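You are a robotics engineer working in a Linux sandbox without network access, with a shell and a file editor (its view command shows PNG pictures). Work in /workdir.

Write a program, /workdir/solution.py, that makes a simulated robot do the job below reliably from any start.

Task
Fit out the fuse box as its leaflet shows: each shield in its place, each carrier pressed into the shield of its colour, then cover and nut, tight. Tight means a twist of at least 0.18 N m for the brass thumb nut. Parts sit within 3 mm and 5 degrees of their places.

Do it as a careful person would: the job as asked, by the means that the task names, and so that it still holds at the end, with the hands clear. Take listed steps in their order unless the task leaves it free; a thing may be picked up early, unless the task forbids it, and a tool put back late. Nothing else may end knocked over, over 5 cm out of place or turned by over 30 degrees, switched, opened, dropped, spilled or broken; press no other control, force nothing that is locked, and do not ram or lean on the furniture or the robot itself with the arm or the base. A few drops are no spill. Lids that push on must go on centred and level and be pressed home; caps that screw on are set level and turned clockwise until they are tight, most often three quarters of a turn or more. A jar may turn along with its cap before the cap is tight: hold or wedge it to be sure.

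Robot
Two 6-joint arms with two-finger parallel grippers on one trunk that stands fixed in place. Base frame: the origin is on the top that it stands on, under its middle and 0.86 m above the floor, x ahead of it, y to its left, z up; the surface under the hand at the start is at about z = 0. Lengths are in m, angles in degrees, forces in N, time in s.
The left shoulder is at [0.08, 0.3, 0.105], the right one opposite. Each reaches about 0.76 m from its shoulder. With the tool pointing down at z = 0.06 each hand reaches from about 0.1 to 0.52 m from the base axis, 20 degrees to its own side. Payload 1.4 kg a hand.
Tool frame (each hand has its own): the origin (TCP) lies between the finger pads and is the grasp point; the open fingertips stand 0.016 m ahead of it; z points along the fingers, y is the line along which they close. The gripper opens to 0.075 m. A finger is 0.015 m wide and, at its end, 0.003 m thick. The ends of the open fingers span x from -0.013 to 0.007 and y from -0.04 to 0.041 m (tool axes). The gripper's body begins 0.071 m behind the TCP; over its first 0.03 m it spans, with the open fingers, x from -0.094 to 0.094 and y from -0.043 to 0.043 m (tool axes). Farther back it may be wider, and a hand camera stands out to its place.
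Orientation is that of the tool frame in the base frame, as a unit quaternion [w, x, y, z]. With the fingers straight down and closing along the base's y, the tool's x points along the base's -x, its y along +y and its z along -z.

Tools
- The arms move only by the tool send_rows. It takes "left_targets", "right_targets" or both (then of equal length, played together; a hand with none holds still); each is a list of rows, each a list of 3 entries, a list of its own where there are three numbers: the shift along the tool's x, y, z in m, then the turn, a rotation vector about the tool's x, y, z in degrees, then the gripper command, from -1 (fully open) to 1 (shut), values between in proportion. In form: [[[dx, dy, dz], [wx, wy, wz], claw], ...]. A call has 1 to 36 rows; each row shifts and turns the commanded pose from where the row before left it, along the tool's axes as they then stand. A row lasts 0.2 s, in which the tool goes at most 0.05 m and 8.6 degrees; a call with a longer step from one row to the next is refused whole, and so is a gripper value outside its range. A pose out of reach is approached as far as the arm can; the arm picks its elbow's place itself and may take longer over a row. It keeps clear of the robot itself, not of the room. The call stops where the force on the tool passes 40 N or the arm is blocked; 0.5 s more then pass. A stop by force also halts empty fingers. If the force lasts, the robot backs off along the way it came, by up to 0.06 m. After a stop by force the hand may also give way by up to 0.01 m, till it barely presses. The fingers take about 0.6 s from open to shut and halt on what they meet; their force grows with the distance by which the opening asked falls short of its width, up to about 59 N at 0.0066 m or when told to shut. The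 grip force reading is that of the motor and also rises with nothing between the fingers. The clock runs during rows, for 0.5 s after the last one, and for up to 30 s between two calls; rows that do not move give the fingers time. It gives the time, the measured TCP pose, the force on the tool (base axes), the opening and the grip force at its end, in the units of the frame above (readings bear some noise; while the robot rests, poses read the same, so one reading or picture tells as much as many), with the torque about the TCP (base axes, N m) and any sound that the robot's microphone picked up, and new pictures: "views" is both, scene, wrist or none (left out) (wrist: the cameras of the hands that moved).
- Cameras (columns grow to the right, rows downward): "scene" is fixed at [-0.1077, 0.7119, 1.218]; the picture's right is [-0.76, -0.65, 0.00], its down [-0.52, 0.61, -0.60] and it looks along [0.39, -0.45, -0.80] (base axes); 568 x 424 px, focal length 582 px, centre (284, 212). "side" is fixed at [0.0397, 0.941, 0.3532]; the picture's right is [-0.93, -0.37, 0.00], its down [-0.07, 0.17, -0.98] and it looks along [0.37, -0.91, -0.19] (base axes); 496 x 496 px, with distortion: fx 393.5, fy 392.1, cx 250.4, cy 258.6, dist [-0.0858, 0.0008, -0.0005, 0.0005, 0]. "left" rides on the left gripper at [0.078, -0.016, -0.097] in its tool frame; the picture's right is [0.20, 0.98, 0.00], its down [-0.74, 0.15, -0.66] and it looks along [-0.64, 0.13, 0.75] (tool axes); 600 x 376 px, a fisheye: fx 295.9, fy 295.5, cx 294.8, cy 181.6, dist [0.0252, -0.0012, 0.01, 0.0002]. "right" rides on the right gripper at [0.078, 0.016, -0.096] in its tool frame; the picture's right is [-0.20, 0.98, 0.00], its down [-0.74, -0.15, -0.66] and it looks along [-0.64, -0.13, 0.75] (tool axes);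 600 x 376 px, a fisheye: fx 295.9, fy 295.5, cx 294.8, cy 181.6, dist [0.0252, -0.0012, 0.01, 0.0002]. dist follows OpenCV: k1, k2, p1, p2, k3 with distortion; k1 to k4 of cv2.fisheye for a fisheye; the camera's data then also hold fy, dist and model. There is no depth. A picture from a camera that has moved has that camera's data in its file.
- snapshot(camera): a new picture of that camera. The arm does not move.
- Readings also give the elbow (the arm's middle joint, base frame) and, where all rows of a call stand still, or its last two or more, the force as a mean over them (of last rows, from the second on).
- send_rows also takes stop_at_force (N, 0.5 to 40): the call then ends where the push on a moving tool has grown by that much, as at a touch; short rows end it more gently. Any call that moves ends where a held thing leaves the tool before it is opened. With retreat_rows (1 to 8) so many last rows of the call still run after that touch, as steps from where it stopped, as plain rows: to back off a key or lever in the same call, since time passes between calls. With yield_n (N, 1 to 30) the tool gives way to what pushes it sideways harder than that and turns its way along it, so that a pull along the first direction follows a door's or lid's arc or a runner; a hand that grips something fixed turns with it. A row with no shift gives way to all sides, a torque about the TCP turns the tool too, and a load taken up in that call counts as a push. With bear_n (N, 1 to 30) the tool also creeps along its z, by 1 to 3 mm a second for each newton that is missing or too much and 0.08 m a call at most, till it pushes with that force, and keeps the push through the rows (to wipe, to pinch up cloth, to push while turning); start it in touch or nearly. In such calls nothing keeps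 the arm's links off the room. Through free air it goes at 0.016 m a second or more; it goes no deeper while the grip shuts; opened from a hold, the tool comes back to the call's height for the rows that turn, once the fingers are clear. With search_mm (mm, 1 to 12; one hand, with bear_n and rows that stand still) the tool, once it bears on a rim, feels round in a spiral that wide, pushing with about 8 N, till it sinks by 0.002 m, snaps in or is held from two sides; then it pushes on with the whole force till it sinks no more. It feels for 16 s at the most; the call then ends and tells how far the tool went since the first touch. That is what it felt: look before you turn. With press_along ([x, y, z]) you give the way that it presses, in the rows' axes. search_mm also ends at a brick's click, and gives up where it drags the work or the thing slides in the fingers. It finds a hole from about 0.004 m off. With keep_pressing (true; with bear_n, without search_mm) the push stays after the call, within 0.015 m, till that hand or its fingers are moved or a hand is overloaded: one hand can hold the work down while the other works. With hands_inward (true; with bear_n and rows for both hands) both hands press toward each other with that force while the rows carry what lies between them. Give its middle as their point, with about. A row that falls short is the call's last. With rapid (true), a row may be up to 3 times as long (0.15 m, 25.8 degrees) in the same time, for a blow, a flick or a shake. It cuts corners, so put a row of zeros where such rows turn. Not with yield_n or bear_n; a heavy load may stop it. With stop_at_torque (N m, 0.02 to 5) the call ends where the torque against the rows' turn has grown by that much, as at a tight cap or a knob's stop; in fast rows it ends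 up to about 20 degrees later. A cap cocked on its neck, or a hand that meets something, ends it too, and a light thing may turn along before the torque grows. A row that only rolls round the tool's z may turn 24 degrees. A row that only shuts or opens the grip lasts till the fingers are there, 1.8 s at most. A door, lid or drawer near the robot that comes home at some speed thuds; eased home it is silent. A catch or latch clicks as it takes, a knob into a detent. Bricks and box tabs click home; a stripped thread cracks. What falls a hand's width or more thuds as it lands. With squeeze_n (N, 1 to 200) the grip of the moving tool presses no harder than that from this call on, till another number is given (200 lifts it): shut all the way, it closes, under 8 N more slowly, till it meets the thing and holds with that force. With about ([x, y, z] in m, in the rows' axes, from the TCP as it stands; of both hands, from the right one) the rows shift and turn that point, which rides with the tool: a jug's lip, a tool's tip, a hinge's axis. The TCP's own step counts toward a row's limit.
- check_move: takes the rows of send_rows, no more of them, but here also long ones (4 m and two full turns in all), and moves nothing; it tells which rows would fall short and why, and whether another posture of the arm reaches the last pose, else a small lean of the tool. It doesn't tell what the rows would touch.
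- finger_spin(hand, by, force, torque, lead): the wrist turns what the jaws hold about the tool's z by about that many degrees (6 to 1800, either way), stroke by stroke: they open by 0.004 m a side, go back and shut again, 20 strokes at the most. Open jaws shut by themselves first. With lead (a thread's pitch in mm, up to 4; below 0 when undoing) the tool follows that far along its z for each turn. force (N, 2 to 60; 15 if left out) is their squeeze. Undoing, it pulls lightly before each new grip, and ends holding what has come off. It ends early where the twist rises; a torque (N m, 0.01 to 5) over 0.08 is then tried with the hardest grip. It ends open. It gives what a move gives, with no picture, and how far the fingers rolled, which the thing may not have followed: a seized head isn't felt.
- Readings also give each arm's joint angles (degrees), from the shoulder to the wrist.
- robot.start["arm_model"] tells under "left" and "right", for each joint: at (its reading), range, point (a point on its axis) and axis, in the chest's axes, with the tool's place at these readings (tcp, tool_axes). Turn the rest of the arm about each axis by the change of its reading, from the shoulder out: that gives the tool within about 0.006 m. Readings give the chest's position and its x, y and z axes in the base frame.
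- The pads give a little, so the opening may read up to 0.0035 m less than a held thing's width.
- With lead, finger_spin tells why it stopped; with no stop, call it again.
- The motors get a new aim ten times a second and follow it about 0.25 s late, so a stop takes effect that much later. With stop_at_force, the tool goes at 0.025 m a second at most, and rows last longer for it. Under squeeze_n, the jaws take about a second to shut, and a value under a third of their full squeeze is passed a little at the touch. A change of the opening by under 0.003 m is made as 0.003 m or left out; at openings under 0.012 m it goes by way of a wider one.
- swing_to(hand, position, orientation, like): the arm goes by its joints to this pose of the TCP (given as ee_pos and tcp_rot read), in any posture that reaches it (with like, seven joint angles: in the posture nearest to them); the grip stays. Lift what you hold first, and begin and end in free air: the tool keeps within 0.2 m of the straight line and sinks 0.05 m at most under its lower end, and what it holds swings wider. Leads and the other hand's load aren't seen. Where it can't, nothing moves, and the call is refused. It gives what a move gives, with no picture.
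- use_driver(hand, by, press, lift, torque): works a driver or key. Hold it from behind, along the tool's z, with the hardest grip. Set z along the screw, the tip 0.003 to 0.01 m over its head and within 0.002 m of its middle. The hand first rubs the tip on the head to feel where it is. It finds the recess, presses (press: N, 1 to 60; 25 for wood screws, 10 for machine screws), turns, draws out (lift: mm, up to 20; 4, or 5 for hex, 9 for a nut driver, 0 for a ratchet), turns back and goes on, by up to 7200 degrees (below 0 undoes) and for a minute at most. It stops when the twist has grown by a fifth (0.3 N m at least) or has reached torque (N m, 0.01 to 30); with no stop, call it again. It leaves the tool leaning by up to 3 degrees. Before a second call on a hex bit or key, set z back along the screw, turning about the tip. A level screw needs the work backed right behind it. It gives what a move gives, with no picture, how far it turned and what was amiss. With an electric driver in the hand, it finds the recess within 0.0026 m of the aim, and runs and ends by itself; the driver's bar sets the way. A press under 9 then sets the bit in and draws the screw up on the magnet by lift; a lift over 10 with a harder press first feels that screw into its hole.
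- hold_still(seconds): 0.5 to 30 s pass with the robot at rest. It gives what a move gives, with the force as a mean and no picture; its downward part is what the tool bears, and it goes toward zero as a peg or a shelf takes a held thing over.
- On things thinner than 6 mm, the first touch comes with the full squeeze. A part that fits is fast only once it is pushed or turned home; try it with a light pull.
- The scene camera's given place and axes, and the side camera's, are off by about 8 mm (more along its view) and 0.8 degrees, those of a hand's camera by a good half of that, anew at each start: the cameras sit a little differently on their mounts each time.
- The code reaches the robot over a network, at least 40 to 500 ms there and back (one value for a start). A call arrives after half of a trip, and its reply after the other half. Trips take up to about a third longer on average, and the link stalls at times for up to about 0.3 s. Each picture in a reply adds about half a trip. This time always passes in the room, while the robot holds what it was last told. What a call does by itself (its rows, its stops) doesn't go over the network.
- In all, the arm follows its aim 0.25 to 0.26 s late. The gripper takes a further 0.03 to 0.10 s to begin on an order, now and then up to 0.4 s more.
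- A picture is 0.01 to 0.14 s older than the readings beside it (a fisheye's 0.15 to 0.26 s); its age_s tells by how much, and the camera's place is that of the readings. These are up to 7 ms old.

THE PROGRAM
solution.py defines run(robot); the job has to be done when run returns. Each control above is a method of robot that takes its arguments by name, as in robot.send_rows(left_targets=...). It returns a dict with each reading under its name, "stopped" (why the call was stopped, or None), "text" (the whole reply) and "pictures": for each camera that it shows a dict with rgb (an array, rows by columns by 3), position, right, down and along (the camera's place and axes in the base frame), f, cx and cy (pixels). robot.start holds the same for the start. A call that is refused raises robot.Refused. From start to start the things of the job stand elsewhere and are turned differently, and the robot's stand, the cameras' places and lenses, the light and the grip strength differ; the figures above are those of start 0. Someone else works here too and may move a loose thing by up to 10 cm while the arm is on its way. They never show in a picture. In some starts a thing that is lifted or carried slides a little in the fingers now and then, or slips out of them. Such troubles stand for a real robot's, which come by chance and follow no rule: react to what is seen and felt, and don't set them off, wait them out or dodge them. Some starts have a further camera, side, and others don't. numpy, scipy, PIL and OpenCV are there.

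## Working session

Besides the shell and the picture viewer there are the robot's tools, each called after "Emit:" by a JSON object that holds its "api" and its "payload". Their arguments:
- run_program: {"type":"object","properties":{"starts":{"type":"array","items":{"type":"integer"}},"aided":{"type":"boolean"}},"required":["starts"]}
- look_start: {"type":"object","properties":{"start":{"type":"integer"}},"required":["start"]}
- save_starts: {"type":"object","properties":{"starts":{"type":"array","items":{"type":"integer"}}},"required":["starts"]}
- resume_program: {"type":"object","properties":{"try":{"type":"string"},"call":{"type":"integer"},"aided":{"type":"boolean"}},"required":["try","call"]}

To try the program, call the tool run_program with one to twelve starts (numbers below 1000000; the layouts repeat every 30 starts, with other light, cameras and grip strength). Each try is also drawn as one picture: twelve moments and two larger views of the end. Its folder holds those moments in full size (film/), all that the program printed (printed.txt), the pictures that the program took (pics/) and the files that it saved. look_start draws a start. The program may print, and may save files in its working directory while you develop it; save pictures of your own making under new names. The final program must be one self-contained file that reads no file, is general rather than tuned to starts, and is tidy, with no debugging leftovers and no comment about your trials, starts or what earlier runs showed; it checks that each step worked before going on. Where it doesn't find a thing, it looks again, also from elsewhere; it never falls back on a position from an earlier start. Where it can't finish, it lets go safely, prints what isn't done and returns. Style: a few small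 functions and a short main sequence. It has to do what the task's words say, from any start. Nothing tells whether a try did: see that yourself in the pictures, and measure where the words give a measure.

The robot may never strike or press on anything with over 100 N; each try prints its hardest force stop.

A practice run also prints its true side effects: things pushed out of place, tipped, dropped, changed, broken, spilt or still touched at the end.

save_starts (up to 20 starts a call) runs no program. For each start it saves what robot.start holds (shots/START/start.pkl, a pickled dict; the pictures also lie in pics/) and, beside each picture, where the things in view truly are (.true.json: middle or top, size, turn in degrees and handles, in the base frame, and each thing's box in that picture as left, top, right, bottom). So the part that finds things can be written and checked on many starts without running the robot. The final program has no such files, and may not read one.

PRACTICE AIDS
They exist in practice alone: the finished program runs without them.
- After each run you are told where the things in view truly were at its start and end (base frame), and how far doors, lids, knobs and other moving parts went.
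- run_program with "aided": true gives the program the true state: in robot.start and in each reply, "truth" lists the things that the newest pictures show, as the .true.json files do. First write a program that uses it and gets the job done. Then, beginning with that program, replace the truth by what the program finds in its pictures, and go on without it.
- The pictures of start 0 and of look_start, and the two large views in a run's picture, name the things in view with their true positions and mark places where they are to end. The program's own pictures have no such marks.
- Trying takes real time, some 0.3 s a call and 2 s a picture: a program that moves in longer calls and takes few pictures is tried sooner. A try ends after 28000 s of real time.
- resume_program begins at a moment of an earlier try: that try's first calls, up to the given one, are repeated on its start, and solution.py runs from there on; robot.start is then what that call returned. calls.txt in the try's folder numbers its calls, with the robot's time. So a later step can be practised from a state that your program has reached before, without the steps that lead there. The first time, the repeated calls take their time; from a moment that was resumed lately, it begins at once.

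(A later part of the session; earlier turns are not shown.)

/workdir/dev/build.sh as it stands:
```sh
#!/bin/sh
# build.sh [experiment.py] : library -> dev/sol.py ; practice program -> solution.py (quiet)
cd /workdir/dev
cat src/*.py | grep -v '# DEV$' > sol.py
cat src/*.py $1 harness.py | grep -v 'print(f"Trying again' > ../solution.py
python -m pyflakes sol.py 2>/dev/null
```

Emit:
{"api": "run_program", "payload": {"starts": [1011,1000,1003], "aided": true}}

```text
start 1011: the program ran to its end; ended at 994 s after 683 calls; force stops 0; side effects: none; picture: runs/038_start1011/film.png
truly, at the start (base frame, m): fuse box base middle [0.241, 0.192, 0.044], turned -100.0 degrees; red fuse shield middle [0.28, -0.063, 0.01], turned -90.0 degrees; yellow fuse shield middle [0.208, -0.008, 0.01], turned -90.0 degrees; white fuse shield middle [0.352, -0.063, 0.01], turned -90.0 degrees; blue fuse shield middle [0.352, -0.008, 0.01], turned -90.0 degrees; red fuse shield middle [0.208, -0.063, 0.01], turned -90.0 degrees; white fuse shield middle [0.28, -0.008, 0.01], turned -90.0 degrees; fuse box cover middle [0.412, 0.201, 0.023], turned -98.0 degrees; red fuse carrier middle [0.332, -0.178, 0.029], turned -87.0 degrees; yellow fuse carrier middle [0.415, -0.228, 0.029], turned -87.0 degrees; white fuse carrier middle [0.255, -0.237, 0.029], turned -87.0 degrees; blue fuse carrier middle [0.252, -0.182, 0.029], turned -87.0 degrees; red fuse carrier middle [0.412, -0.173, 0.029], turned -87.0 degrees; white fuse carrier middle [0.335, -0.233, 0.029], turned -87.0 degrees; brass thumb nut middle [0.196, -0.213, 0.011], turned -87.0 degrees; carrier tray middle [0.308, -0.206, 0.013], turned -87.0 degrees
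truly, at the end (base frame, m): fuse box base middle [0.24, 0.191, 0.044], turned -100.0 degrees; red fuse shield middle [0.242, 0.13, 0.042], turned -101.0 degrees; yellow fuse shield middle [0.265, 0.248, 0.042], turned -100.0 degrees; white fuse shield middle [0.237, 0.099, 0.042], turned -100.0 degrees; blue fuse shield middle [0.248, 0.161, 0.042], turned -100.0 degrees; red fuse shield middle [0.271, 0.279, 0.042], turned -100.0 degrees; white fuse shield middle [0.259, 0.216, 0.042], turned -100.0 degrees; fuse box cover middle [0.253, 0.189, 0.059], turned -100.0 degrees; red fuse carrier middle [0.271, 0.279, 0.051], turned -100.0 degrees; yellow fuse carrier middle [0.265, 0.248, 0.051], turned -100.0 degrees; white fuse carrier middle [0.259, 0.217, 0.051], turned -100.0 degrees; blue fuse carrier middle [0.248, 0.162, 0.051], turned -100.0 degrees; red fuse carrier middle [0.242, 0.13, 0.051], turned -100.0 degrees; white fuse carrier middle [0.236, 0.099, 0.051], turned -100.0 degrees; brass thumb nut middle [0.254, 0.189, 0.088], turned -113.0 degrees; kitchen scale tare button middle [0.184, 0.385, 0.019], slid to -0.0 (shut 0.0, open 0.002)
truly, parts that move: kitchen scale tare button slides from 0 (shut) to 2 (open) mm: -0 at the start, -0 to -0 on the way, -0 at the end; peg jaw turns from 0 (shut) to 17 (open) degrees: -0 at the start, -0 to -0 on the way, -0 at the end
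The fuse box is fitted out.
calls 684 cpu 96 real 2399

start 1000: the program ran to its end; ended at 989 s after 654 calls; force stops 0; side effects: none; picture: runs/038_start1000/film.png
truly, at the start (base frame, m): fuse box base middle [0.259, 0.186, 0.044], turned -91.0 degrees; red fuse shield middle [0.28, -0.063, 0.01], turned -90.0 degrees; yellow fuse shield middle [0.208, -0.008, 0.01], turned -90.0 degrees; white fuse shield middle [0.352, -0.063, 0.01], turned -90.0 degrees; blue fuse shield middle [0.352, -0.008, 0.01], turned -90.0 degrees; red fuse shield middle [0.208, -0.063, 0.01], turned -90.0 degrees; white fuse shield middle [0.28, -0.008, 0.01], turned -90.0 degrees; fuse box cover middle [0.411, 0.219, 0.023], turned -92.0 degrees; red fuse carrier middle [0.286, -0.172, 0.029], turned -90.0 degrees; yellow fuse carrier middle [0.367, -0.227, 0.029], turned -90.0 degrees; white fuse carrier middle [0.207, -0.227, 0.029], turned -90.0 degrees; blue fuse carrier middle [0.206, -0.172, 0.029], turned -90.0 degrees; red fuse carrier middle [0.366, -0.172, 0.029], turned -90.0 degrees; white fuse carrier middle [0.287, -0.227, 0.029], turned -90.0 degrees; brass thumb nut middle [0.149, -0.2, 0.011], turned -90.0 degrees; carrier tray middle [0.261, -0.2, 0.013], turned -90.0 degrees
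truly, at the end (base frame, m): fuse box base middle [0.259, 0.186, 0.044], turned -91.0 degrees; red fuse shield middle [0.272, 0.126, 0.042], turned -91.0 degrees; yellow fuse shield middle [0.273, 0.246, 0.042], turned -90.0 degrees; white fuse shield middle [0.271, 0.094, 0.042], turned -90.0 degrees; blue fuse shield middle [0.272, 0.158, 0.042], turned -90.0 degrees; red fuse shield middle [0.274, 0.278, 0.042], turned -90.0 degrees; white fuse shield middle [0.273, 0.214, 0.042], turned -91.0 degrees; fuse box cover middle [0.273, 0.185, 0.059], turned -91.0 degrees; red fuse carrier middle [0.274, 0.278, 0.051], turned -91.0 degrees; yellow fuse carrier middle [0.273, 0.246, 0.051], turned -91.0 degrees; white fuse carrier middle [0.273, 0.214, 0.051], turned -91.0 degrees; blue fuse carrier middle [0.272, 0.158, 0.051], turned -91.0 degrees; red fuse carrier middle [0.272, 0.126, 0.051], turned -91.0 degrees; white fuse carrier middle [0.271, 0.094, 0.051], turned -91.0 degrees; brass thumb nut middle [0.272, 0.186, 0.088], turned -103.0 degrees; kitchen scale tare button middle [0.184, 0.385, 0.019], slid to -0.0 (shut 0.0, open 0.002)
truly, parts that move: kitchen scale tare button slides from 0 (shut) to 2 (open) mm: -0 at the start, -0 to -0 on the way, -0 at the end
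The fuse box is fitted out.
calls 655 cpu 99 real 2324

start 1003: the program ran to its end; ended at 1567 s after 818 calls; force stops 0; side effects: none; picture: runs/038_start1003/film.png
truly, at the start (base frame, m): fuse box base middle [0.211, 0.193, 0.044], turned -93.0 degrees; red fuse shield middle [0.28, -0.063, 0.01], turned -90.0 degrees; yellow fuse shield middle [0.208, -0.008, 0.01], turned -90.0 degrees; white fuse shield middle [0.352, -0.063, 0.01], turned -90.0 degrees; blue fuse shield middle [0.352, -0.008, 0.01], turned -90.0 degrees; red fuse shield middle [0.208, -0.063, 0.01], turned -90.0 degrees; white fuse shield middle [0.28, -0.008, 0.01], turned -90.0 degrees; fuse box cover middle [0.413, 0.21, 0.023], turned -89.0 degrees; red fuse carrier middle [0.31, -0.182, 0.029], turned -89.0 degrees; yellow fuse carrier middle [0.391, -0.235, 0.029], turned -89.0 degrees; white fuse carrier middle [0.231, -0.238, 0.029], turned -89.0 degrees; blue fuse carrier middle [0.23, -0.183, 0.029], turned -89.0 degrees; red fuse carrier middle [0.39, -0.18, 0.029], turned -89.0 degrees; white fuse carrier middle [0.311, -0.237, 0.029], turned -89.0 degrees; brass thumb nut middle [0.173, -0.211, 0.011], turned -89.0 degrees; carrier tray middle [0.285, -0.209, 0.013], turned -89.0 degrees
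truly, at the end (base frame, m): fuse box base middle [0.209, 0.191, 0.044], turned -93.0 degrees; red fuse shield middle [0.219, 0.13, 0.042], turned 87.0 degrees; yellow fuse shield middle [0.225, 0.25, 0.042], turned -93.0 degrees; white fuse shield middle [0.218, 0.098, 0.042], turned -93.0 degrees; blue fuse shield middle [0.22, 0.162, 0.042], turned -92.0 degrees; red fuse shield middle [0.226, 0.282, 0.042], turned -93.0 degrees; white fuse shield middle [0.223, 0.218, 0.042], turned -93.0 degrees; fuse box cover middle [0.223, 0.19, 0.059], turned -93.0 degrees; red fuse carrier middle [0.225, 0.282, 0.051], turned -93.0 degrees; yellow fuse carrier middle [0.225, 0.25, 0.051], turned -93.0 degrees; white fuse carrier middle [0.223, 0.218, 0.051], turned -93.0 degrees; blue fuse carrier middle [0.22, 0.162, 0.051], turned -93.0 degrees; red fuse carrier middle [0.219, 0.13, 0.051], turned 87.0 degrees; white fuse carrier middle [0.218, 0.098, 0.051], turned -93.0 degrees; brass thumb nut middle [0.222, 0.19, 0.088], turned -106.0 degrees; kitchen scale tare button middle [0.184, 0.385, 0.019], slid to -0.0 (shut 0.0, open 0.002)
truly, parts that move: kitchen scale tare button slides from 0 (shut) to 2 (open) mm: -0 at the start, -0 to -0 on the way, -0 at the end
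The fuse box is fitted out.
calls 819 cpu 162 real 3372
```

```bash
cd /workdir; for s in 1011 1000 1003; do echo == $s; grep -E "AMISS|STOPPED|SLID|move " runs/038_start$s/notes.txt | cut -c1-200; done
```

```text
== 1011
[221] STOPPED left stopped in row 18 (left hand): the force on the tool changed by as much as was asked; the commanded  43.3 [-1.3 -3.2 16.7]
[269] STOPPED left stopped in row 17 (left hand): the force on the tool changed by as much as was asked; the commanded  42.9 [-0.7 -2.1 16.8]
[316] AMISS the red carrier is caught on an edge
[327] STOPPED left stopped in row 17 (left hand): the force on the tool changed by as much as was asked; the commanded  42.9 [-0.6 -3.3 17.4]
[350] AMISS the red carrier is caught on an edge
[360] AMISS the red carrier is caught on an edge
[370] AMISS the red carrier is caught on an edge
[405] STOPPED left stopped in row 19 (left hand): the force on the tool changed by as much as was asked; the commanded  43.3 [ 0.3 -1.5 16.2]
[428] AMISS the blue carrier is caught on an edge
[463] STOPPED left stopped in row 18 (left hand): the force on the tool changed by as much as was asked; the commanded  42.9 [-0.1 -2.  15.3]
[500] STOPPED left stopped in row 19 (left hand): the force on the tool changed by as much as was asked; the commanded  42.9 [ 0.3 -1.6  8.6]
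[671] STOPPED left stopped in row 30 (left hand): the torque grew by the amount asked; the commanded pose is now the me 24.1 [0.  0.7 0. ]
[678] STOPPED left stopped in row 3 (left hand): the torque grew by the amount asked; the commanded pose is now the mea 24.1 [ 1.6 -1.9  1.7]
== 1000
[115] STOPPED left stopped in row 4 (left hand): the held thing left the tool; the commanded pose is now the measured o 40.7 [-1.8  1.5 -0.2]
[115] AMISS the blue shield is no longer in the left hand
[123] move blue shield 8.3 left tilts 0 0 girth 46.0 to [264.8 167.   36.8] slant 0 final
[239] STOPPED left stopped in row 18 (left hand): the force on the tool changed by as much as was asked; the commanded  42.9 [-0.4 -1.7 15.5]
[287] STOPPED left stopped in row 18 (left hand): the force on the tool changed by as much as was asked; the commanded  42.9 [ 0.1 -1.9 15.9]
[335] STOPPED left stopped in row 17 (left hand): the force on the tool changed by as much as was asked; the commanded  42.9 [-0.5 -2.4 17.5]
[383] STOPPED left stopped in row 19 (left hand): the force on the tool changed by as much as was asked; the commanded  42.9 [ 1.1 -2.1 12.8]
[431] STOPPED left stopped in row 19 (left hand): the force on the tool changed by as much as was asked; the commanded  42.9 [ 0.  -2.8 15.8]
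[468] STOPPED left stopped in row 19 (left hand): the force on the tool changed by as much as was asked; the commanded  42.9 [ 1.  -1.5  8.5]
[642] STOPPED left stopped in row 31 (left hand): the torque grew by the amount asked; the commanded pose is now the me 24.1 [-1.5  1.6 -1.2]
[649] STOPPED left stopped in row 3 (left hand): the torque grew by the amount asked; the commanded pose is now the mea 24.1 [ 2.  -0.5  2.2]
== 1003
[45] STOPPED left stopped in row 4 (left hand): the held thing left the tool; the commanded pose is now the measured o 19.0 [-0.5  0.6  0.4]
[45] AMISS the red shield is no longer in the left hand
[54] move red shield 8.5 left tilts 0 0 girth 46.0 to [235.3 280.8  36. ] slant 0 final
[163] STOPPED left stopped in row 11 (left hand): the held thing left the tool; the commanded pose is now the measured  32.2 [-0.1 -0.4  0.6]
[163] AMISS the red shield is no longer in the left hand
[171] move red shield 4.1 right tilts 29 20 girth 46.0 to [197.1 -62.   12.4] slant 40 
[177] AMISS the red shield is not where it should be
[186] move red shield 2.2 right tilts 11 38 girth 46.0 to [344.  -20.1  12.4] slant 40 
[217] move red shield 8.4 left tilts 0 0 girth 46.0 to [222.4 130.8  37.3] slant 0 final
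[302]     held white carrier 0.49 SLID [ -1.6   0.2 -15.7  -0.1   5.    0. ]
[309] STOPPED left stopped in row 18 (left hand): the force on the tool changed by as much as was asked; the commanded  42.8 [-1.1 -1.1 15.8]
[357] STOPPED left stopped in row 16 (left hand): the force on the tool changed by as much as was asked; the commanded  43.2 [ 0.1 -1.9 16.6]
[380] AMISS the red carrier is caught on an edge
[390] AMISS the red carrier is caught on an edge
[400] AMISS the red carrier is caught on an edge
[434] AMISS the red carrier is caught on an edge
[444] AMISS the red carrier is caught on an edge
[455] STOPPED left stopped in row 16 (left hand): the force on the tool changed by as much as was asked; the commanded  43.2 [-0.6 -1.9 14.6]
[469] STOPPED right stopped in row 4 (right hand): the held thing left the tool; the commanded pose is now the measured  27.5 [-1.2  1.  -0.1]
[469] AMISS the red carrier is no longer in the right hand
[477] move red carrier 9.9 right tilts 12 12 girth 44.0 to [219.3  98.5  29.6] slant 0 final
[496] AMISS the red carrier is caught on an edge
[531] STOPPED left stopped in row 17 (left hand): the force on the tool changed by as much as was asked; the commanded  43.2 [ 0.8 -2.6 14.5]
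[554] AMISS the blue carrier is caught on an edge
[589] STOPPED left stopped in row 17 (left hand): the force on the tool changed by as much as was asked; the commanded  43.1 [ 0.2 -3.1 16.8]
[626] STOPPED left stopped in row 17 (left hand): the force on the tool changed by as much as was asked; the commanded  43.4 [-1.1 -0.4  7.6]
[633] STOPPED left stopped in row 19 (left hand): the force on the tool changed by as much as was asked; the commanded  0.0 [-0.7 -2.7 11.6]
[806] STOPPED left stopped in row 31 (left hand): the torque grew by the amount asked; the commanded pose is now the me 23.900000000000002 [ 0.4 -0.2  0.9]
[813] STOPPED left stopped in row 3 (left hand): the torque grew by the amount asked; the commanded pose is now the mea 23.900000000000002 [ 2.4 -2.1  1. ]
```

```bash
cd /workdir/dev; ./build.sh; cp sol.py ../solution.py; cp sol.py sol_039.py; rm -rf src_039; cp -r src src_039; cd ..; python -m py_compile solution.py && echo compiled; grep -nE "note\(|show\(|DEV|save_state|true_rel|true_of|open\(|truth|pickle" solution.py; awk 'length>120' solution.py | wc -l; wc -l solution.py; python - <<'E'
import importlib.util
s=importlib.util.spec_from_file_location('s','/workdir/solution.py');m=importlib.util.module_from_spec(s);s.loader.exec_module(m);print('imports ok',m.run)
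E
```

```text
compiled
0
1511 solution.py
imports ok <function run at 0x7fc87f3af1a0>
```

Emit:
{"api": "run_program", "payload": {"starts": [1012,1013,1014,1015,1016,1017,1018,1019,1020,1021,1022,1023]}}

```text
start 1012: the program ran to its end; ended at 1123 s after 697 calls; force stops 0; side effects: none; picture: runs/039_start1012/film.png
truly, at the start (base frame, m): fuse box base middle [0.246, 0.143, 0.044], turned -94.0 degrees; red fuse shield middle [0.33, -0.113, 0.01], turned -90.0 degrees; yellow fuse shield middle [0.258, -0.058, 0.01], turned -90.0 degrees; white fuse shield middle [0.402, -0.113, 0.01], turned -90.0 degrees; blue fuse shield middle [0.402, -0.058, 0.01], turned -90.0 degrees; red fuse shield middle [0.258, -0.113, 0.01], turned -90.0 degrees; white fuse shield middle [0.33, -0.058, 0.01], turned -90.0 degrees; fuse box cover middle [0.468, 0.137, 0.023], turned -97.0 degrees; red fuse carrier middle [0.347, -0.228, 0.029], turned -94.0 degrees; yellow fuse carrier middle [0.424, -0.288, 0.029], turned -94.0 degrees; white fuse carrier middle [0.264, -0.278, 0.029], turned -94.0 degrees; blue fuse carrier middle [0.267, -0.223, 0.029], turned -94.0 degrees; red fuse carrier middle [0.427, -0.233, 0.029], turned -94.0 degrees; white fuse carrier middle [0.344, -0.283, 0.029], turned -94.0 degrees; brass thumb nut middle [0.209, -0.247, 0.011], turned -94.0 degrees; carrier tray middle [0.321, -0.254, 0.013], turned -94.0 degrees
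truly, at the end (base frame, m): fuse box base middle [0.245, 0.143, 0.044], turned -94.0 degrees; red fuse shield middle [0.255, 0.082, 0.042], turned -93.0 degrees; yellow fuse shield middle [0.264, 0.202, 0.042], turned -94.0 degrees; white fuse shield middle [0.253, 0.05, 0.042], turned -94.0 degrees; blue fuse shield middle [0.257, 0.114, 0.042], turned -94.0 degrees; red fuse shield middle [0.266, 0.234, 0.042], turned -94.0 degrees; white fuse shield middle [0.261, 0.17, 0.042], turned -94.0 degrees; fuse box cover middle [0.258, 0.143, 0.059], turned -94.0 degrees; red fuse carrier middle [0.266, 0.234, 0.051], turned -94.0 degrees; yellow fuse carrier middle [0.264, 0.202, 0.051], turned -94.0 degrees; white fuse carrier middle [0.261, 0.17, 0.051], turned -94.0 degrees; blue fuse carrier middle [0.257, 0.114, 0.051], turned -94.0 degrees; red fuse carrier middle [0.255, 0.082, 0.051], turned -94.0 degrees; white fuse carrier middle [0.253, 0.05, 0.051], turned -94.0 degrees; brass thumb nut middle [0.259, 0.142, 0.088], turned -108.0 degrees; kitchen scale tare button middle [0.234, 0.335, 0.019], slid to -0.0 (shut 0.0, open 0.002)
truly, parts that move: kitchen scale tare button slides from 0 (shut) to 2 (open) mm: -0 at the start, -0 to -0 on the way, -0 at the end
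Trying again: the white carrier is caught on an edge.
Trying again: the nut is no longer in the right hand.
The fuse box is fitted out.

start 1013: the program ran to its end; ended at 1180 s after 648 calls; force stops 0; side effects: none; picture: runs/039_start1013/film.png
truly, at the start (base frame, m): fuse box base middle [0.223, 0.192, 0.044], turned -96.0 degrees; red fuse shield middle [0.28, -0.063, 0.01], turned -90.0 degrees; yellow fuse shield middle [0.208, -0.008, 0.01], turned -90.0 degrees; white fuse shield middle [0.352, -0.063, 0.01], turned -90.0 degrees; blue fuse shield middle [0.352, -0.008, 0.01], turned -90.0 degrees; red fuse shield middle [0.208, -0.063, 0.01], turned -90.0 degrees; white fuse shield middle [0.28, -0.008, 0.01], turned -90.0 degrees; fuse box cover middle [0.416, 0.223, 0.023], turned -85.0 degrees; red fuse carrier middle [0.282, -0.178, 0.029], turned -90.0 degrees; yellow fuse carrier middle [0.362, -0.233, 0.029], turned -90.0 degrees; white fuse carrier middle [0.202, -0.232, 0.029], turned -90.0 degrees; blue fuse carrier middle [0.202, -0.177, 0.029], turned -90.0 degrees; red fuse carrier middle [0.362, -0.178, 0.029], turned -90.0 degrees; white fuse carrier middle [0.282, -0.233, 0.029], turned -90.0 degrees; brass thumb nut middle [0.145, -0.205, 0.011], turned -90.0 degrees; peg jaw middle [0.512, -0.204, 0.009], turned to -0.0 degrees (shut 0.0, open 17.0)
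truly, at the end (base frame, m): fuse box base middle [0.223, 0.192, 0.044], turned -96.0 degrees; red fuse shield middle [0.229, 0.131, 0.042], turned -96.0 degrees; yellow fuse shield middle [0.242, 0.25, 0.042], turned -96.0 degrees; white fuse shield middle [0.226, 0.099, 0.042], turned -96.0 degrees; blue fuse shield middle [0.233, 0.163, 0.042], turned -96.0 degrees; red fuse shield middle [0.247, 0.282, 0.042], turned -96.0 degrees; white fuse shield middle [0.239, 0.219, 0.042], turned -97.0 degrees; fuse box cover middle [0.236, 0.19, 0.059], turned -96.0 degrees; red fuse carrier middle [0.247, 0.282, 0.051], turned -96.0 degrees; yellow fuse carrier middle [0.242, 0.25, 0.051], turned -96.0 degrees; white fuse carrier middle [0.239, 0.218, 0.051], turned -96.0 degrees; blue fuse carrier middle [0.233, 0.163, 0.051], turned -96.0 degrees; red fuse carrier middle [0.229, 0.131, 0.051], turned -96.0 degrees; white fuse carrier middle [0.226, 0.099, 0.051], turned -96.0 degrees; brass thumb nut middle [0.236, 0.19, 0.088], turned -110.0 degrees; kitchen scale tare button middle [0.184, 0.385, 0.019], slid to -0.0 (shut 0.0, open 0.002)
truly, parts that move: peg jaw turns from 0 (shut) to 17 (open) degrees: -0 at the start, -0 to -0 on the way, -0 at the end; kitchen scale tare button slides from 0 (shut) to 2 (open) mm: -0 at the start, -0 to -0 on the way, -0 at the end
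The fuse box is fitted out.

start 1014: the program ran to its end; ended at 1147 s after 734 calls; force stops 0; side effects: none; picture: runs/039_start1014/film.png
truly, at the start (base frame, m): fuse box base middle [0.302, 0.192, 0.044], turned -89.0 degrees; red fuse shield middle [0.33, -0.063, 0.01], turned -90.0 degrees; yellow fuse shield middle [0.258, -0.008, 0.01], turned -90.0 degrees; white fuse shield middle [0.402, -0.063, 0.01], turned -90.0 degrees; blue fuse shield middle [0.402, -0.008, 0.01], turned -90.0 degrees; red fuse shield middle [0.258, -0.063, 0.01], turned -90.0 degrees; white fuse shield middle [0.33, -0.008, 0.01], turned -90.0 degrees; fuse box cover middle [0.469, 0.21, 0.023], turned -84.0 degrees; red fuse carrier middle [0.356, -0.179, 0.029], turned -94.0 degrees; yellow fuse carrier middle [0.432, -0.24, 0.029], turned -94.0 degrees; white fuse carrier middle [0.273, -0.229, 0.029], turned -94.0 degrees; blue fuse carrier middle [0.276, -0.174, 0.029], turned -94.0 degrees; red fuse carrier middle [0.436, -0.185, 0.029], turned -94.0 degrees; white fuse carrier middle [0.352, -0.234, 0.029], turned -94.0 degrees; brass thumb nut middle [0.218, -0.197, 0.011], turned -94.0 degrees; carrier tray middle [0.329, -0.205, 0.013], turned -94.0 degrees
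truly, at the end (base frame, m): fuse box base middle [0.302, 0.192, 0.044], turned -89.0 degrees; red fuse shield middle [0.317, 0.132, 0.042], turned -88.0 degrees; yellow fuse shield middle [0.314, 0.252, 0.042], turned -89.0 degrees; white fuse shield middle [0.318, 0.1, 0.042], turned -88.0 degrees; blue fuse shield middle [0.316, 0.164, 0.042], turned -88.0 degrees; red fuse shield middle [0.313, 0.284, 0.042], turned -89.0 degrees; white fuse shield middle [0.315, 0.221, 0.042], turned -89.0 degrees; fuse box cover middle [0.315, 0.192, 0.059], turned -89.0 degrees; red fuse carrier middle [0.313, 0.284, 0.051], turned -89.0 degrees; yellow fuse carrier middle [0.314, 0.252, 0.051], turned 91.0 degrees; white fuse carrier middle [0.315, 0.22, 0.051], turned -89.0 degrees; blue fuse carrier middle [0.316, 0.164, 0.051], turned -89.0 degrees; red fuse carrier middle [0.317, 0.132, 0.051], turned -89.0 degrees; white fuse carrier middle [0.318, 0.1, 0.051], turned -89.0 degrees; brass thumb nut middle [0.315, 0.192, 0.088], turned -129.0 degrees; kitchen scale tare button middle [0.234, 0.385, 0.019], slid to -0.0 (shut 0.0, open 0.002)
truly, parts that move: kitchen scale tare button slides from 0 (shut) to 2 (open) mm: -0 at the start, -0 to -0 on the way, -0 at the end
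Trying again: the white shield is no longer in the left hand.
Trying again: the fingers did not close well on the white shield.
Trying again: the red carrier is caught on an edge.
The fuse box is fitted out.

start 1015: the program ran to its end; ended at 1032 s after 652 calls; force stops 0; side effects: none; picture: runs/039_start1015/film.png
truly, at the start (base frame, m): fuse box base middle [0.218, 0.191, 0.044], turned -83.0 degrees; red fuse shield middle [0.28, -0.063, 0.01], turned -90.0 degrees; yellow fuse shield middle [0.208, -0.008, 0.01], turned -90.0 degrees; white fuse shield middle [0.352, -0.063, 0.01], turned -90.0 degrees; blue fuse shield middle [0.352, -0.008, 0.01], turned -90.0 degrees; red fuse shield middle [0.208, -0.063, 0.01], turned -90.0 degrees; white fuse shield middle [0.28, -0.008, 0.01], turned -90.0 degrees; fuse box cover middle [0.413, 0.204, 0.023], turned -92.0 degrees; red fuse carrier middle [0.325, -0.171, 0.029], turned -91.0 degrees; yellow fuse carrier middle [0.404, -0.228, 0.029], turned -91.0 degrees; white fuse carrier middle [0.244, -0.224, 0.029], turned -91.0 degrees; blue fuse carrier middle [0.245, -0.169, 0.029], turned -91.0 degrees; red fuse carrier middle [0.405, -0.173, 0.029], turned -91.0 degrees; white fuse carrier middle [0.324, -0.226, 0.029], turned -91.0 degrees; brass thumb nut middle [0.187, -0.196, 0.011], turned -91.0 degrees; carrier tray middle [0.299, -0.198, 0.013], turned -91.0 degrees
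truly, at the end (base frame, m): fuse box base middle [0.284, 0.197, 0.044], turned -83.0 degrees; red fuse shield middle [0.304, 0.139, 0.042], turned -83.0 degrees; yellow fuse shield middle [0.29, 0.259, 0.042], turned -83.0 degrees; white fuse shield middle [0.308, 0.108, 0.042], turned -83.0 degrees; blue fuse shield middle [0.301, 0.171, 0.042], turned -83.0 degrees; red fuse shield middle [0.286, 0.29, 0.042], turned -84.0 degrees; white fuse shield middle [0.294, 0.227, 0.042], turned -84.0 degrees; fuse box cover middle [0.297, 0.198, 0.059], turned -83.0 degrees; red fuse carrier middle [0.286, 0.29, 0.051], turned -83.0 degrees; yellow fuse carrier middle [0.29, 0.259, 0.051], turned -83.0 degrees; white fuse carrier middle [0.294, 0.227, 0.051], turned -83.0 degrees; blue fuse carrier middle [0.301, 0.171, 0.051], turned -83.0 degrees; red fuse carrier middle [0.305, 0.14, 0.051], turned -83.0 degrees; white fuse carrier middle [0.309, 0.108, 0.051], turned -83.0 degrees; brass thumb nut middle [0.297, 0.199, 0.088], turned -97.0 degrees; kitchen scale tare button middle [0.184, 0.385, 0.019], slid to -0.0 (shut 0.0, open 0.002)
truly, parts that move: kitchen scale tare button slides from 0 (shut) to 2 (open) mm: -0 at the start, -0 to -0 on the way, -0 at the end
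Trying again: the cover is no longer in the left hand.
The fuse box is fitted out.

start 1016: the program ran to its end; ended at 945 s after 634 calls; force stops 0; side effects: none; picture: runs/039_start1016/film.png
truly, at the start (base frame, m): fuse box base middle [0.25, 0.19, 0.044], turned -87.0 degrees; red fuse shield middle [0.28, -0.063, 0.01], turned -90.0 degrees; yellow fuse shield middle [0.208, -0.008, 0.01], turned -90.0 degrees; white fuse shield middle [0.352, -0.063, 0.01], turned -90.0 degrees; blue fuse shield middle [0.352, -0.008, 0.01], turned -90.0 degrees; red fuse shield middle [0.208, -0.063, 0.01], turned -90.0 degrees; white fuse shield middle [0.28, -0.008, 0.01], turned -90.0 degrees; fuse box cover middle [0.395, 0.185, 0.023], turned -90.0 degrees; red fuse carrier middle [0.299, -0.18, 0.029], turned -90.0 degrees; yellow fuse carrier middle [0.38, -0.235, 0.029], turned -90.0 degrees; white fuse carrier middle [0.22, -0.236, 0.029], turned -90.0 degrees; blue fuse carrier middle [0.219, -0.181, 0.029], turned -90.0 degrees; red fuse carrier middle [0.379, -0.18, 0.029], turned -90.0 degrees; white fuse carrier middle [0.3, -0.235, 0.029], turned -90.0 degrees; brass thumb nut middle [0.163, -0.208, 0.011], turned -90.0 degrees; carrier tray middle [0.275, -0.208, 0.013], turned -90.0 degrees
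truly, at the end (base frame, m): fuse box base middle [0.249, 0.19, 0.044], turned -87.0 degrees; red fuse shield middle [0.266, 0.131, 0.042], turned -87.0 degrees; yellow fuse shield middle [0.259, 0.251, 0.042], turned -87.0 degrees; white fuse shield middle [0.267, 0.099, 0.042], turned -87.0 degrees; blue fuse shield middle [0.264, 0.163, 0.042], turned -87.0 degrees; red fuse shield middle [0.258, 0.283, 0.042], turned -87.0 degrees; white fuse shield middle [0.262, 0.218, 0.042], turned -87.0 degrees; fuse box cover middle [0.263, 0.19, 0.059], turned -88.0 degrees; red fuse carrier middle [0.258, 0.283, 0.051], turned -87.0 degrees; yellow fuse carrier middle [0.259, 0.251, 0.051], turned -87.0 degrees; white fuse carrier middle [0.261, 0.219, 0.051], turned -87.0 degrees; blue fuse carrier middle [0.264, 0.163, 0.051], turned -87.0 degrees; red fuse carrier middle [0.266, 0.131, 0.051], turned -87.0 degrees; white fuse carrier middle [0.266, 0.099, 0.051], turned -87.0 degrees; brass thumb nut middle [0.263, 0.191, 0.088], turned -101.0 degrees; kitchen scale tare button middle [0.184, 0.385, 0.019], slid to -0.0 (shut 0.0, open 0.002)
truly, parts that move: kitchen scale tare button slides from 0 (shut) to 2 (open) mm: -0 at the start, -0 to -0 on the way, -0 at the end
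The fuse box is fitted out.

start 1017: the program ran to its end; ended at 1105 s after 652 calls; force stops 0; side effects: none; picture: runs/039_start1017/film.png
truly, at the start (base frame, m): fuse box base middle [0.266, 0.193, 0.044], turned -91.0 degrees; red fuse shield middle [0.28, -0.063, 0.01], turned -90.0 degrees; yellow fuse shield middle [0.208, -0.008, 0.01], turned -90.0 degrees; white fuse shield middle [0.352, -0.063, 0.01], turned -90.0 degrees; blue fuse shield middle [0.352, -0.008, 0.01], turned -90.0 degrees; red fuse shield middle [0.208, -0.063, 0.01], turned -90.0 degrees; white fuse shield middle [0.28, -0.008, 0.01], turned -90.0 degrees; fuse box cover middle [0.412, 0.187, 0.023], turned -95.0 degrees; red fuse carrier middle [0.312, -0.177, 0.029], turned -87.0 degrees; yellow fuse carrier middle [0.395, -0.227, 0.029], turned -87.0 degrees; white fuse carrier middle [0.235, -0.236, 0.029], turned -87.0 degrees; blue fuse carrier middle [0.232, -0.182, 0.029], turned -87.0 degrees; red fuse carrier middle [0.392, -0.172, 0.029], turned -87.0 degrees; white fuse carrier middle [0.315, -0.232, 0.029], turned -87.0 degrees; brass thumb nut middle [0.177, -0.212, 0.011], turned -87.0 degrees; carrier tray middle [0.289, -0.206, 0.013], turned -87.0 degrees
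truly, at the end (base frame, m): fuse box base middle [0.266, 0.193, 0.044], turned -91.0 degrees; red fuse shield middle [0.278, 0.133, 0.042], turned -91.0 degrees; yellow fuse shield middle [0.28, 0.253, 0.042], turned -91.0 degrees; white fuse shield middle [0.277, 0.101, 0.042], turned -91.0 degrees; blue fuse shield middle [0.279, 0.165, 0.042], turned -91.0 degrees; red fuse shield middle [0.28, 0.284, 0.042], turned -91.0 degrees; white fuse shield middle [0.279, 0.221, 0.042], turned -91.0 degrees; fuse box cover middle [0.279, 0.193, 0.059], turned -91.0 degrees; red fuse carrier middle [0.28, 0.285, 0.051], turned -91.0 degrees; yellow fuse carrier middle [0.28, 0.253, 0.051], turned -91.0 degrees; white fuse carrier middle [0.279, 0.221, 0.051], turned -91.0 degrees; blue fuse carrier middle [0.279, 0.165, 0.051], turned -91.0 degrees; red fuse carrier middle [0.278, 0.133, 0.051], turned -91.0 degrees; white fuse carrier middle [0.277, 0.101, 0.051], turned -91.0 degrees; brass thumb nut middle [0.279, 0.193, 0.088], turned -103.0 degrees; kitchen scale tare button middle [0.184, 0.385, 0.019], slid to -0.0 (shut 0.0, open 0.002)
truly, parts that move: kitchen scale tare button slides from 0 (shut) to 2 (open) mm: -0 at the start, -0 to -0 on the way, -0 at the end
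The fuse box is fitted out.

start 1018: the program ran to its end; ended at 1182 s after 679 calls; force stops 0; side effects: none; picture: runs/039_start1018/film.png
truly, at the start (base frame, m): fuse box base middle [0.218, 0.193, 0.044], turned -97.0 degrees; red fuse shield middle [0.28, -0.063, 0.01], turned -90.0 degrees; yellow fuse shield middle [0.208, -0.008, 0.01], turned -90.0 degrees; white fuse shield middle [0.352, -0.063, 0.01], turned -90.0 degrees; blue fuse shield middle [0.352, -0.008, 0.01], turned -90.0 degrees; red fuse shield middle [0.208, -0.063, 0.01], turned -90.0 degrees; white fuse shield middle [0.28, -0.008, 0.01], turned -90.0 degrees; fuse box cover middle [0.412, 0.204, 0.023], turned -86.0 degrees; red fuse carrier middle [0.306, -0.171, 0.029], turned -92.0 degrees; yellow fuse carrier middle [0.384, -0.229, 0.029], turned -92.0 degrees; white fuse carrier middle [0.224, -0.224, 0.029], turned -92.0 degrees; blue fuse carrier middle [0.226, -0.169, 0.029], turned -92.0 degrees; red fuse carrier middle [0.386, -0.174, 0.029], turned -92.0 degrees; white fuse carrier middle [0.304, -0.226, 0.029], turned -92.0 degrees; brass thumb nut middle [0.168, -0.195, 0.011], turned -92.0 degrees; carrier tray middle [0.28, -0.198, 0.013], turned -92.0 degrees
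truly, at the end (base frame, m): fuse box base middle [0.263, 0.179, 0.044], turned -98.0 degrees; red fuse shield middle [0.268, 0.117, 0.042], turned -98.0 degrees; yellow fuse shield middle [0.285, 0.236, 0.042], turned -98.0 degrees; white fuse shield middle [0.264, 0.086, 0.042], turned -98.0 degrees; blue fuse shield middle [0.273, 0.149, 0.042], turned -98.0 degrees; red fuse shield middle [0.289, 0.268, 0.042], turned -98.0 degrees; white fuse shield middle [0.281, 0.205, 0.042], turned -98.0 degrees; fuse box cover middle [0.276, 0.176, 0.059], turned -98.0 degrees; red fuse carrier middle [0.289, 0.268, 0.051], turned -98.0 degrees; yellow fuse carrier middle [0.285, 0.236, 0.051], turned -98.0 degrees; white fuse carrier middle [0.281, 0.205, 0.051], turned -98.0 degrees; blue fuse carrier middle [0.273, 0.149, 0.051], turned -98.0 degrees; red fuse carrier middle [0.268, 0.118, 0.051], turned -98.0 degrees; white fuse carrier middle [0.264, 0.086, 0.051], turned -98.0 degrees; brass thumb nut middle [0.277, 0.177, 0.088], turned -111.0 degrees; kitchen scale tare button middle [0.184, 0.385, 0.019], slid to -0.0 (shut 0.0, open 0.002)
truly, parts that move: kitchen scale tare button slides from 0 (shut) to 2 (open) mm: -0 at the start, -0 to -0 on the way, -0 at the end
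Trying again: the white shield is no longer in the left hand.
Trying again: the red carrier is caught on an edge.
Trying again: the red carrier is caught on an edge.
The fuse box is fitted out.

start 1019: the program ran to its end; ended at 982 s after 634 calls; force stops 0; side effects: none; picture: runs/039_start1019/film.png
truly, at the start (base frame, m): fuse box base middle [0.234, 0.24, 0.044], turned -86.0 degrees; red fuse shield middle [0.28, -0.013, 0.01], turned -90.0 degrees; yellow fuse shield middle [0.208, 0.042, 0.01], turned -90.0 degrees; white fuse shield middle [0.352, -0.013, 0.01], turned -90.0 degrees; blue fuse shield middle [0.352, 0.042, 0.01], turned -90.0 degrees; red fuse shield middle [0.208, -0.013, 0.01], turned -90.0 degrees; white fuse shield middle [0.28, 0.042, 0.01], turned -90.0 degrees; fuse box cover middle [0.41, 0.256, 0.023], turned -95.0 degrees; red fuse carrier middle [0.298, -0.131, 0.029], turned -89.0 degrees; yellow fuse carrier middle [0.379, -0.184, 0.029], turned -89.0 degrees; white fuse carrier middle [0.219, -0.188, 0.029], turned -89.0 degrees; blue fuse carrier middle [0.218, -0.133, 0.029], turned -89.0 degrees; red fuse carrier middle [0.378, -0.129, 0.029], turned -89.0 degrees; white fuse carrier middle [0.299, -0.186, 0.029], turned -89.0 degrees; brass thumb nut middle [0.161, -0.162, 0.011], turned -89.0 degrees; carrier tray middle [0.273, -0.159, 0.013], turned -89.0 degrees
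truly, at the end (base frame, m): fuse box base middle [0.233, 0.238, 0.044], turned -87.0 degrees; red fuse shield middle [0.25, 0.179, 0.042], turned -87.0 degrees; yellow fuse shield middle [0.243, 0.298, 0.042], turned -87.0 degrees; white fuse shield middle [0.252, 0.147, 0.042], turned -87.0 degrees; blue fuse shield middle [0.247, 0.211, 0.042], turned -87.0 degrees; red fuse shield middle [0.241, 0.33, 0.042], turned -87.0 degrees; white fuse shield middle [0.245, 0.267, 0.042], turned -87.0 degrees; fuse box cover middle [0.246, 0.238, 0.059], turned -87.0 degrees; red fuse carrier middle [0.241, 0.331, 0.051], turned -87.0 degrees; yellow fuse carrier middle [0.243, 0.299, 0.051], turned -87.0 degrees; red fuse carrier middle [0.249, 0.179, 0.051], turned -87.0 degrees; white fuse carrier middle [0.251, 0.147, 0.051], turned -87.0 degrees; brass thumb nut middle [0.246, 0.239, 0.088], turned -100.0 degrees; kitchen scale tare button middle [0.184, 0.435, 0.019], slid to -0.0 (shut 0.0, open 0.002); carrier tray middle [0.273, -0.159, 0.013], turned -89.0 degrees; kitchen scale middle [0.27, 0.49, 0.009], turned -90.0 degrees
truly, parts that move: kitchen scale tare button slides from 0 (shut) to 2 (open) mm: -0 at the start, -0 to -0 on the way, -0 at the end
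The fuse box is fitted out.

start 1020: the program ran to its end; ended at 1095 s after 699 calls; force stops 0; side effects: none; picture: runs/039_start1020/film.png
truly, at the start (base frame, m): fuse box base middle [0.234, 0.183, 0.044], turned -91.0 degrees; red fuse shield middle [0.28, -0.063, 0.01], turned -90.0 degrees; yellow fuse shield middle [0.208, -0.008, 0.01], turned -90.0 degrees; white fuse shield middle [0.352, -0.063, 0.01], turned -90.0 degrees; blue fuse shield middle [0.352, -0.008, 0.01], turned -90.0 degrees; red fuse shield middle [0.208, -0.063, 0.01], turned -90.0 degrees; white fuse shield middle [0.28, -0.008, 0.01], turned -90.0 degrees; fuse box cover middle [0.416, 0.22, 0.023], turned -96.0 degrees; red fuse carrier middle [0.315, -0.167, 0.029], turned -90.0 degrees; yellow fuse carrier middle [0.395, -0.223, 0.029], turned -90.0 degrees; white fuse carrier middle [0.235, -0.223, 0.029], turned -90.0 degrees; blue fuse carrier middle [0.235, -0.167, 0.029], turned -90.0 degrees; red fuse carrier middle [0.395, -0.167, 0.029], turned -90.0 degrees; white fuse carrier middle [0.315, -0.223, 0.029], turned -90.0 degrees; brass thumb nut middle [0.178, -0.195, 0.011], turned -90.0 degrees; carrier tray middle [0.29, -0.195, 0.013], turned -90.0 degrees
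truly, at the end (base frame, m): fuse box base middle [0.234, 0.183, 0.044], turned -91.0 degrees; red fuse shield middle [0.247, 0.123, 0.042], turned -91.0 degrees; yellow fuse shield middle [0.249, 0.242, 0.042], turned -91.0 degrees; white fuse shield middle [0.245, 0.091, 0.042], turned -91.0 degrees; blue fuse shield middle [0.247, 0.155, 0.042], turned -91.0 degrees; red fuse shield middle [0.249, 0.274, 0.042], turned -92.0 degrees; white fuse shield middle [0.248, 0.211, 0.042], turned -91.0 degrees; fuse box cover middle [0.247, 0.182, 0.059], turned -92.0 degrees; red fuse carrier middle [0.25, 0.275, 0.051], turned -91.0 degrees; yellow fuse carrier middle [0.249, 0.243, 0.051], turned -91.0 degrees; blue fuse carrier middle [0.247, 0.155, 0.051], turned -91.0 degrees; red fuse carrier middle [0.247, 0.123, 0.051], turned 89.0 degrees; white fuse carrier middle [0.245, 0.091, 0.051], turned -91.0 degrees; brass thumb nut middle [0.248, 0.183, 0.088], turned -104.0 degrees; kitchen scale tare button middle [0.184, 0.385, 0.019], slid to -0.0 (shut 0.0, open 0.002); kitchen scale middle [0.27, 0.44, 0.009], turned -90.0 degrees
truly, parts that move: kitchen scale tare button slides from 0 (shut) to 2 (open) mm: -0 at the start, -0 to -0 on the way, -0 at the end; peg jaw turns from 0 (shut) to 17 (open) degrees: -0 at the start, -0 to -0 on the way, -0 at the end
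Trying again: the red carrier is no longer in the right hand.
Trying again: the cover is no longer in the left hand.
The fuse box is fitted out.

start 1021: the program ran to its end; ended at 997 s after 689 calls; force stops 0; side effects: none; picture: runs/039_start1021/film.png
truly, at the start (base frame, m): fuse box base middle [0.23, 0.192, 0.044], turned -84.0 degrees; red fuse shield middle [0.28, -0.063, 0.01], turned -90.0 degrees; yellow fuse shield middle [0.208, -0.008, 0.01], turned -90.0 degrees; white fuse shield middle [0.352, -0.063, 0.01], turned -90.0 degrees; blue fuse shield middle [0.352, -0.008, 0.01], turned -90.0 degrees; red fuse shield middle [0.208, -0.063, 0.01], turned -90.0 degrees; white fuse shield middle [0.28, -0.008, 0.01], turned -90.0 degrees; fuse box cover middle [0.415, 0.207, 0.023], turned -96.0 degrees; red fuse carrier middle [0.332, -0.175, 0.029], turned -86.0 degrees; yellow fuse carrier middle [0.416, -0.224, 0.029], turned -86.0 degrees; white fuse carrier middle [0.256, -0.235, 0.029], turned -86.0 degrees; blue fuse carrier middle [0.252, -0.18, 0.029], turned -86.0 degrees; red fuse carrier middle [0.412, -0.169, 0.029], turned -86.0 degrees; white fuse carrier middle [0.336, -0.23, 0.029], turned -86.0 degrees; brass thumb nut middle [0.197, -0.212, 0.011], turned -86.0 degrees; carrier tray middle [0.309, -0.204, 0.013], turned -86.0 degrees
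truly, at the end (base frame, m): fuse box base middle [0.229, 0.191, 0.044], turned -84.0 degrees; red fuse shield middle [0.249, 0.132, 0.042], turned -85.0 degrees; yellow fuse shield middle [0.236, 0.252, 0.042], turned -85.0 degrees; white fuse shield middle [0.252, 0.1, 0.042], turned -85.0 degrees; blue fuse shield middle [0.246, 0.164, 0.042], turned -84.0 degrees; red fuse shield middle [0.233, 0.284, 0.042], turned -84.0 degrees; white fuse shield middle [0.24, 0.22, 0.042], turned -84.0 degrees; fuse box cover middle [0.243, 0.191, 0.059], turned -84.0 degrees; red fuse carrier middle [0.233, 0.283, 0.051], turned -84.0 degrees; yellow fuse carrier middle [0.236, 0.252, 0.051], turned -84.0 degrees; white fuse carrier middle [0.24, 0.22, 0.051], turned -84.0 degrees; blue fuse carrier middle [0.246, 0.164, 0.051], turned -84.0 degrees; red fuse carrier middle [0.249, 0.132, 0.051], turned -84.0 degrees; white fuse carrier middle [0.251, 0.1, 0.051], turned -84.0 degrees; brass thumb nut middle [0.243, 0.192, 0.088], turned -97.0 degrees; kitchen scale tare button middle [0.184, 0.385, 0.019], slid to -0.0 (shut 0.0, open 0.002)
truly, parts that move: kitchen scale tare button slides from 0 (shut) to 2 (open) mm: -0 at the start, -0 to -0 on the way, -0 at the end; peg jaw turns from 0 (shut) to 17 (open) degrees: -0 at the start, -0 to -0 on the way, -0 at the end
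Trying again: the white carrier is caught on an edge.
Trying again: the red carrier is caught on an edge.
Trying again: the red carrier is caught on an edge.
Trying again: the red carrier is caught on an edge.
Trying again: the red carrier is caught on an edge.
The fuse box is fitted out.

start 1022: the program ran to its end; ended at 1136 s after 651 calls; force stops 0; side effects: none; picture: runs/039_start1022/film.png
truly, at the start (base frame, m): fuse box base middle [0.272, 0.186, 0.044], turned -85.0 degrees; red fuse shield middle [0.28, -0.063, 0.01], turned -90.0 degrees; yellow fuse shield middle [0.208, -0.008, 0.01], turned -90.0 degrees; white fuse shield middle [0.352, -0.063, 0.01], turned -90.0 degrees; blue fuse shield middle [0.352, -0.008, 0.01], turned -90.0 degrees; red fuse shield middle [0.208, -0.063, 0.01], turned -90.0 degrees; white fuse shield middle [0.28, -0.008, 0.01], turned -90.0 degrees; fuse box cover middle [0.395, 0.185, 0.023], turned -90.0 degrees; red fuse carrier middle [0.296, -0.181, 0.029], turned -88.0 degrees; yellow fuse carrier middle [0.378, -0.234, 0.029], turned -88.0 degrees; white fuse carrier middle [0.218, -0.239, 0.029], turned -88.0 degrees; blue fuse carrier middle [0.216, -0.184, 0.029], turned -88.0 degrees; red fuse carrier middle [0.376, -0.179, 0.029], turned -88.0 degrees; white fuse carrier middle [0.298, -0.236, 0.029], turned -88.0 degrees; brass thumb nut middle [0.16, -0.213, 0.011], turned -88.0 degrees; carrier tray middle [0.272, -0.21, 0.013], turned -88.0 degrees
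truly, at the end (base frame, m): fuse box base middle [0.272, 0.186, 0.044], turned -85.0 degrees; red fuse shield middle [0.291, 0.128, 0.042], turned -86.0 degrees; yellow fuse shield middle [0.28, 0.247, 0.042], turned -85.0 degrees; white fuse shield middle [0.293, 0.096, 0.042], turned -85.0 degrees; blue fuse shield middle [0.288, 0.16, 0.042], turned -85.0 degrees; red fuse shield middle [0.277, 0.279, 0.042], turned -85.0 degrees; white fuse shield middle [0.283, 0.215, 0.042], turned -86.0 degrees; fuse box cover middle [0.286, 0.188, 0.059], turned -85.0 degrees; red fuse carrier middle [0.277, 0.279, 0.051], turned -85.0 degrees; yellow fuse carrier middle [0.28, 0.247, 0.051], turned -85.0 degrees; white fuse carrier middle [0.283, 0.215, 0.051], turned -85.0 degrees; blue fuse carrier middle [0.288, 0.16, 0.051], turned -85.0 degrees; red fuse carrier middle [0.291, 0.128, 0.051], turned -85.0 degrees; white fuse carrier middle [0.292, 0.096, 0.051], turned -85.0 degrees; brass thumb nut middle [0.286, 0.188, 0.088], turned -98.0 degrees; kitchen scale tare button middle [0.184, 0.385, 0.019], slid to -0.0 (shut 0.0, open 0.002)
truly, parts that move: kitchen scale tare button slides from 0 (shut) to 2 (open) mm: -0 at the start, -0 to -0 on the way, -0 at the end
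The fuse box is fitted out.

start 1023: the program ran to its end; ended at 1071 s after 656 calls; force stops 0; side effects: none; picture: runs/039_start1023/film.png
truly, at the start (base frame, m): fuse box base middle [0.237, 0.237, 0.044], turned -92.0 degrees; red fuse shield middle [0.28, -0.013, 0.01], turned -90.0 degrees; yellow fuse shield middle [0.208, 0.042, 0.01], turned -90.0 degrees; white fuse shield middle [0.352, -0.013, 0.01], turned -90.0 degrees; blue fuse shield middle [0.352, 0.042, 0.01], turned -90.0 degrees; red fuse shield middle [0.208, -0.013, 0.01], turned -90.0 degrees; white fuse shield middle [0.28, 0.042, 0.01], turned -90.0 degrees; fuse box cover middle [0.415, 0.253, 0.023], turned -85.0 degrees; red fuse carrier middle [0.315, -0.128, 0.029], turned -89.0 degrees; yellow fuse carrier middle [0.396, -0.181, 0.029], turned -89.0 degrees; white fuse carrier middle [0.236, -0.184, 0.029], turned -89.0 degrees; blue fuse carrier middle [0.235, -0.129, 0.029], turned -89.0 degrees; red fuse carrier middle [0.395, -0.126, 0.029], turned -89.0 degrees; white fuse carrier middle [0.316, -0.183, 0.029], turned -89.0 degrees; brass thumb nut middle [0.178, -0.158, 0.011], turned -89.0 degrees; carrier tray middle [0.29, -0.156, 0.013], turned -89.0 degrees
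truly, at the end (base frame, m): fuse box base middle [0.236, 0.237, 0.044], turned -92.0 degrees; red fuse shield middle [0.248, 0.176, 0.042], turned -92.0 degrees; yellow fuse shield middle [0.252, 0.296, 0.042], turned -92.0 degrees; white fuse shield middle [0.247, 0.144, 0.042], turned -91.0 degrees; red fuse shield middle [0.253, 0.328, 0.042], turned -92.0 degrees; white fuse shield middle [0.251, 0.264, 0.042], turned -93.0 degrees; fuse box cover middle [0.25, 0.235, 0.059], turned -92.0 degrees; red fuse carrier middle [0.253, 0.328, 0.051], turned -92.0 degrees; yellow fuse carrier middle [0.252, 0.296, 0.051], turned -92.0 degrees; white fuse carrier middle [0.251, 0.264, 0.051], turned -92.0 degrees; blue fuse carrier middle [0.249, 0.208, 0.051], turned -92.0 degrees; red fuse carrier middle [0.248, 0.176, 0.051], turned -92.0 degrees; white fuse carrier middle [0.247, 0.144, 0.051], turned -92.0 degrees; brass thumb nut middle [0.25, 0.236, 0.088], turned -106.0 degrees; kitchen scale tare button middle [0.184, 0.435, 0.019], slid to -0.0 (shut 0.0, open 0.002); kitchen scale middle [0.27, 0.49, 0.009], turned -90.0 degrees
truly, parts that move: kitchen scale tare button slides from 0 (shut) to 2 (open) mm: -0 at the start, -0 to -0 on the way, -0 at the end
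Trying again: the yellow carrier is caught on an edge.
Trying again: the red carrier is caught on an edge.
The fuse box is fitted out.
```

```bash
cd /workdir; ls runs/039_start1014 | head -20; ls runs/039_start1014/pics | tail -8; ls runs/039_start1014/film; tail -30 runs/039_start1014/calls.txt | cut -c1-260
```

```text
calls.txt
film
film.png
pics
printed.txt
solution.py
762_left.json
762_left.png
768_left.json
768_left.png
774_left.json
774_left.png
782_left.json
782_left.png
00_0s.png
01_39s.png
02_102s.png
03_140s.png
04_205s.png
05_284s.png
06_360s.png
07_512s.png
08_705s.png
09_869s.png
10_1019s.png
11_1147s.png
705 1090.9 s send_rows
706 1093.3 s send_rows
707 1094.0 s send_rows
708 1094.8 s send_rows
709 1096.0 s send_rows
710 1103.8 s send_rows
711 1104.8 s send_rows
712 1107.2 s send_rows
713 1107.9 s send_rows
714 1108.7 s send_rows
715 1109.9 s send_rows
716 1117.8 s send_rows
717 1118.9 s send_rows
718 1121.3 s send_rows
719 1122.0 s send_rows
720 1122.8 s send_rows
721 1124.0 s send_rows
722 1132.3 s send_rows
723 1133.5 s send_rows
724 1134.2 s swing_to
725 1136.6 s send_rows
726 1137.3 s send_rows
727 1138.1 s send_rows
728 1139.3 s send_rows
729 1140.4 s send_rows
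730 1141.6 s send_rows
731 1142.3 s swing_to
732 1143.7 s send_rows
733 1144.4 s swing_to
734 1147.4 s send_rows
```

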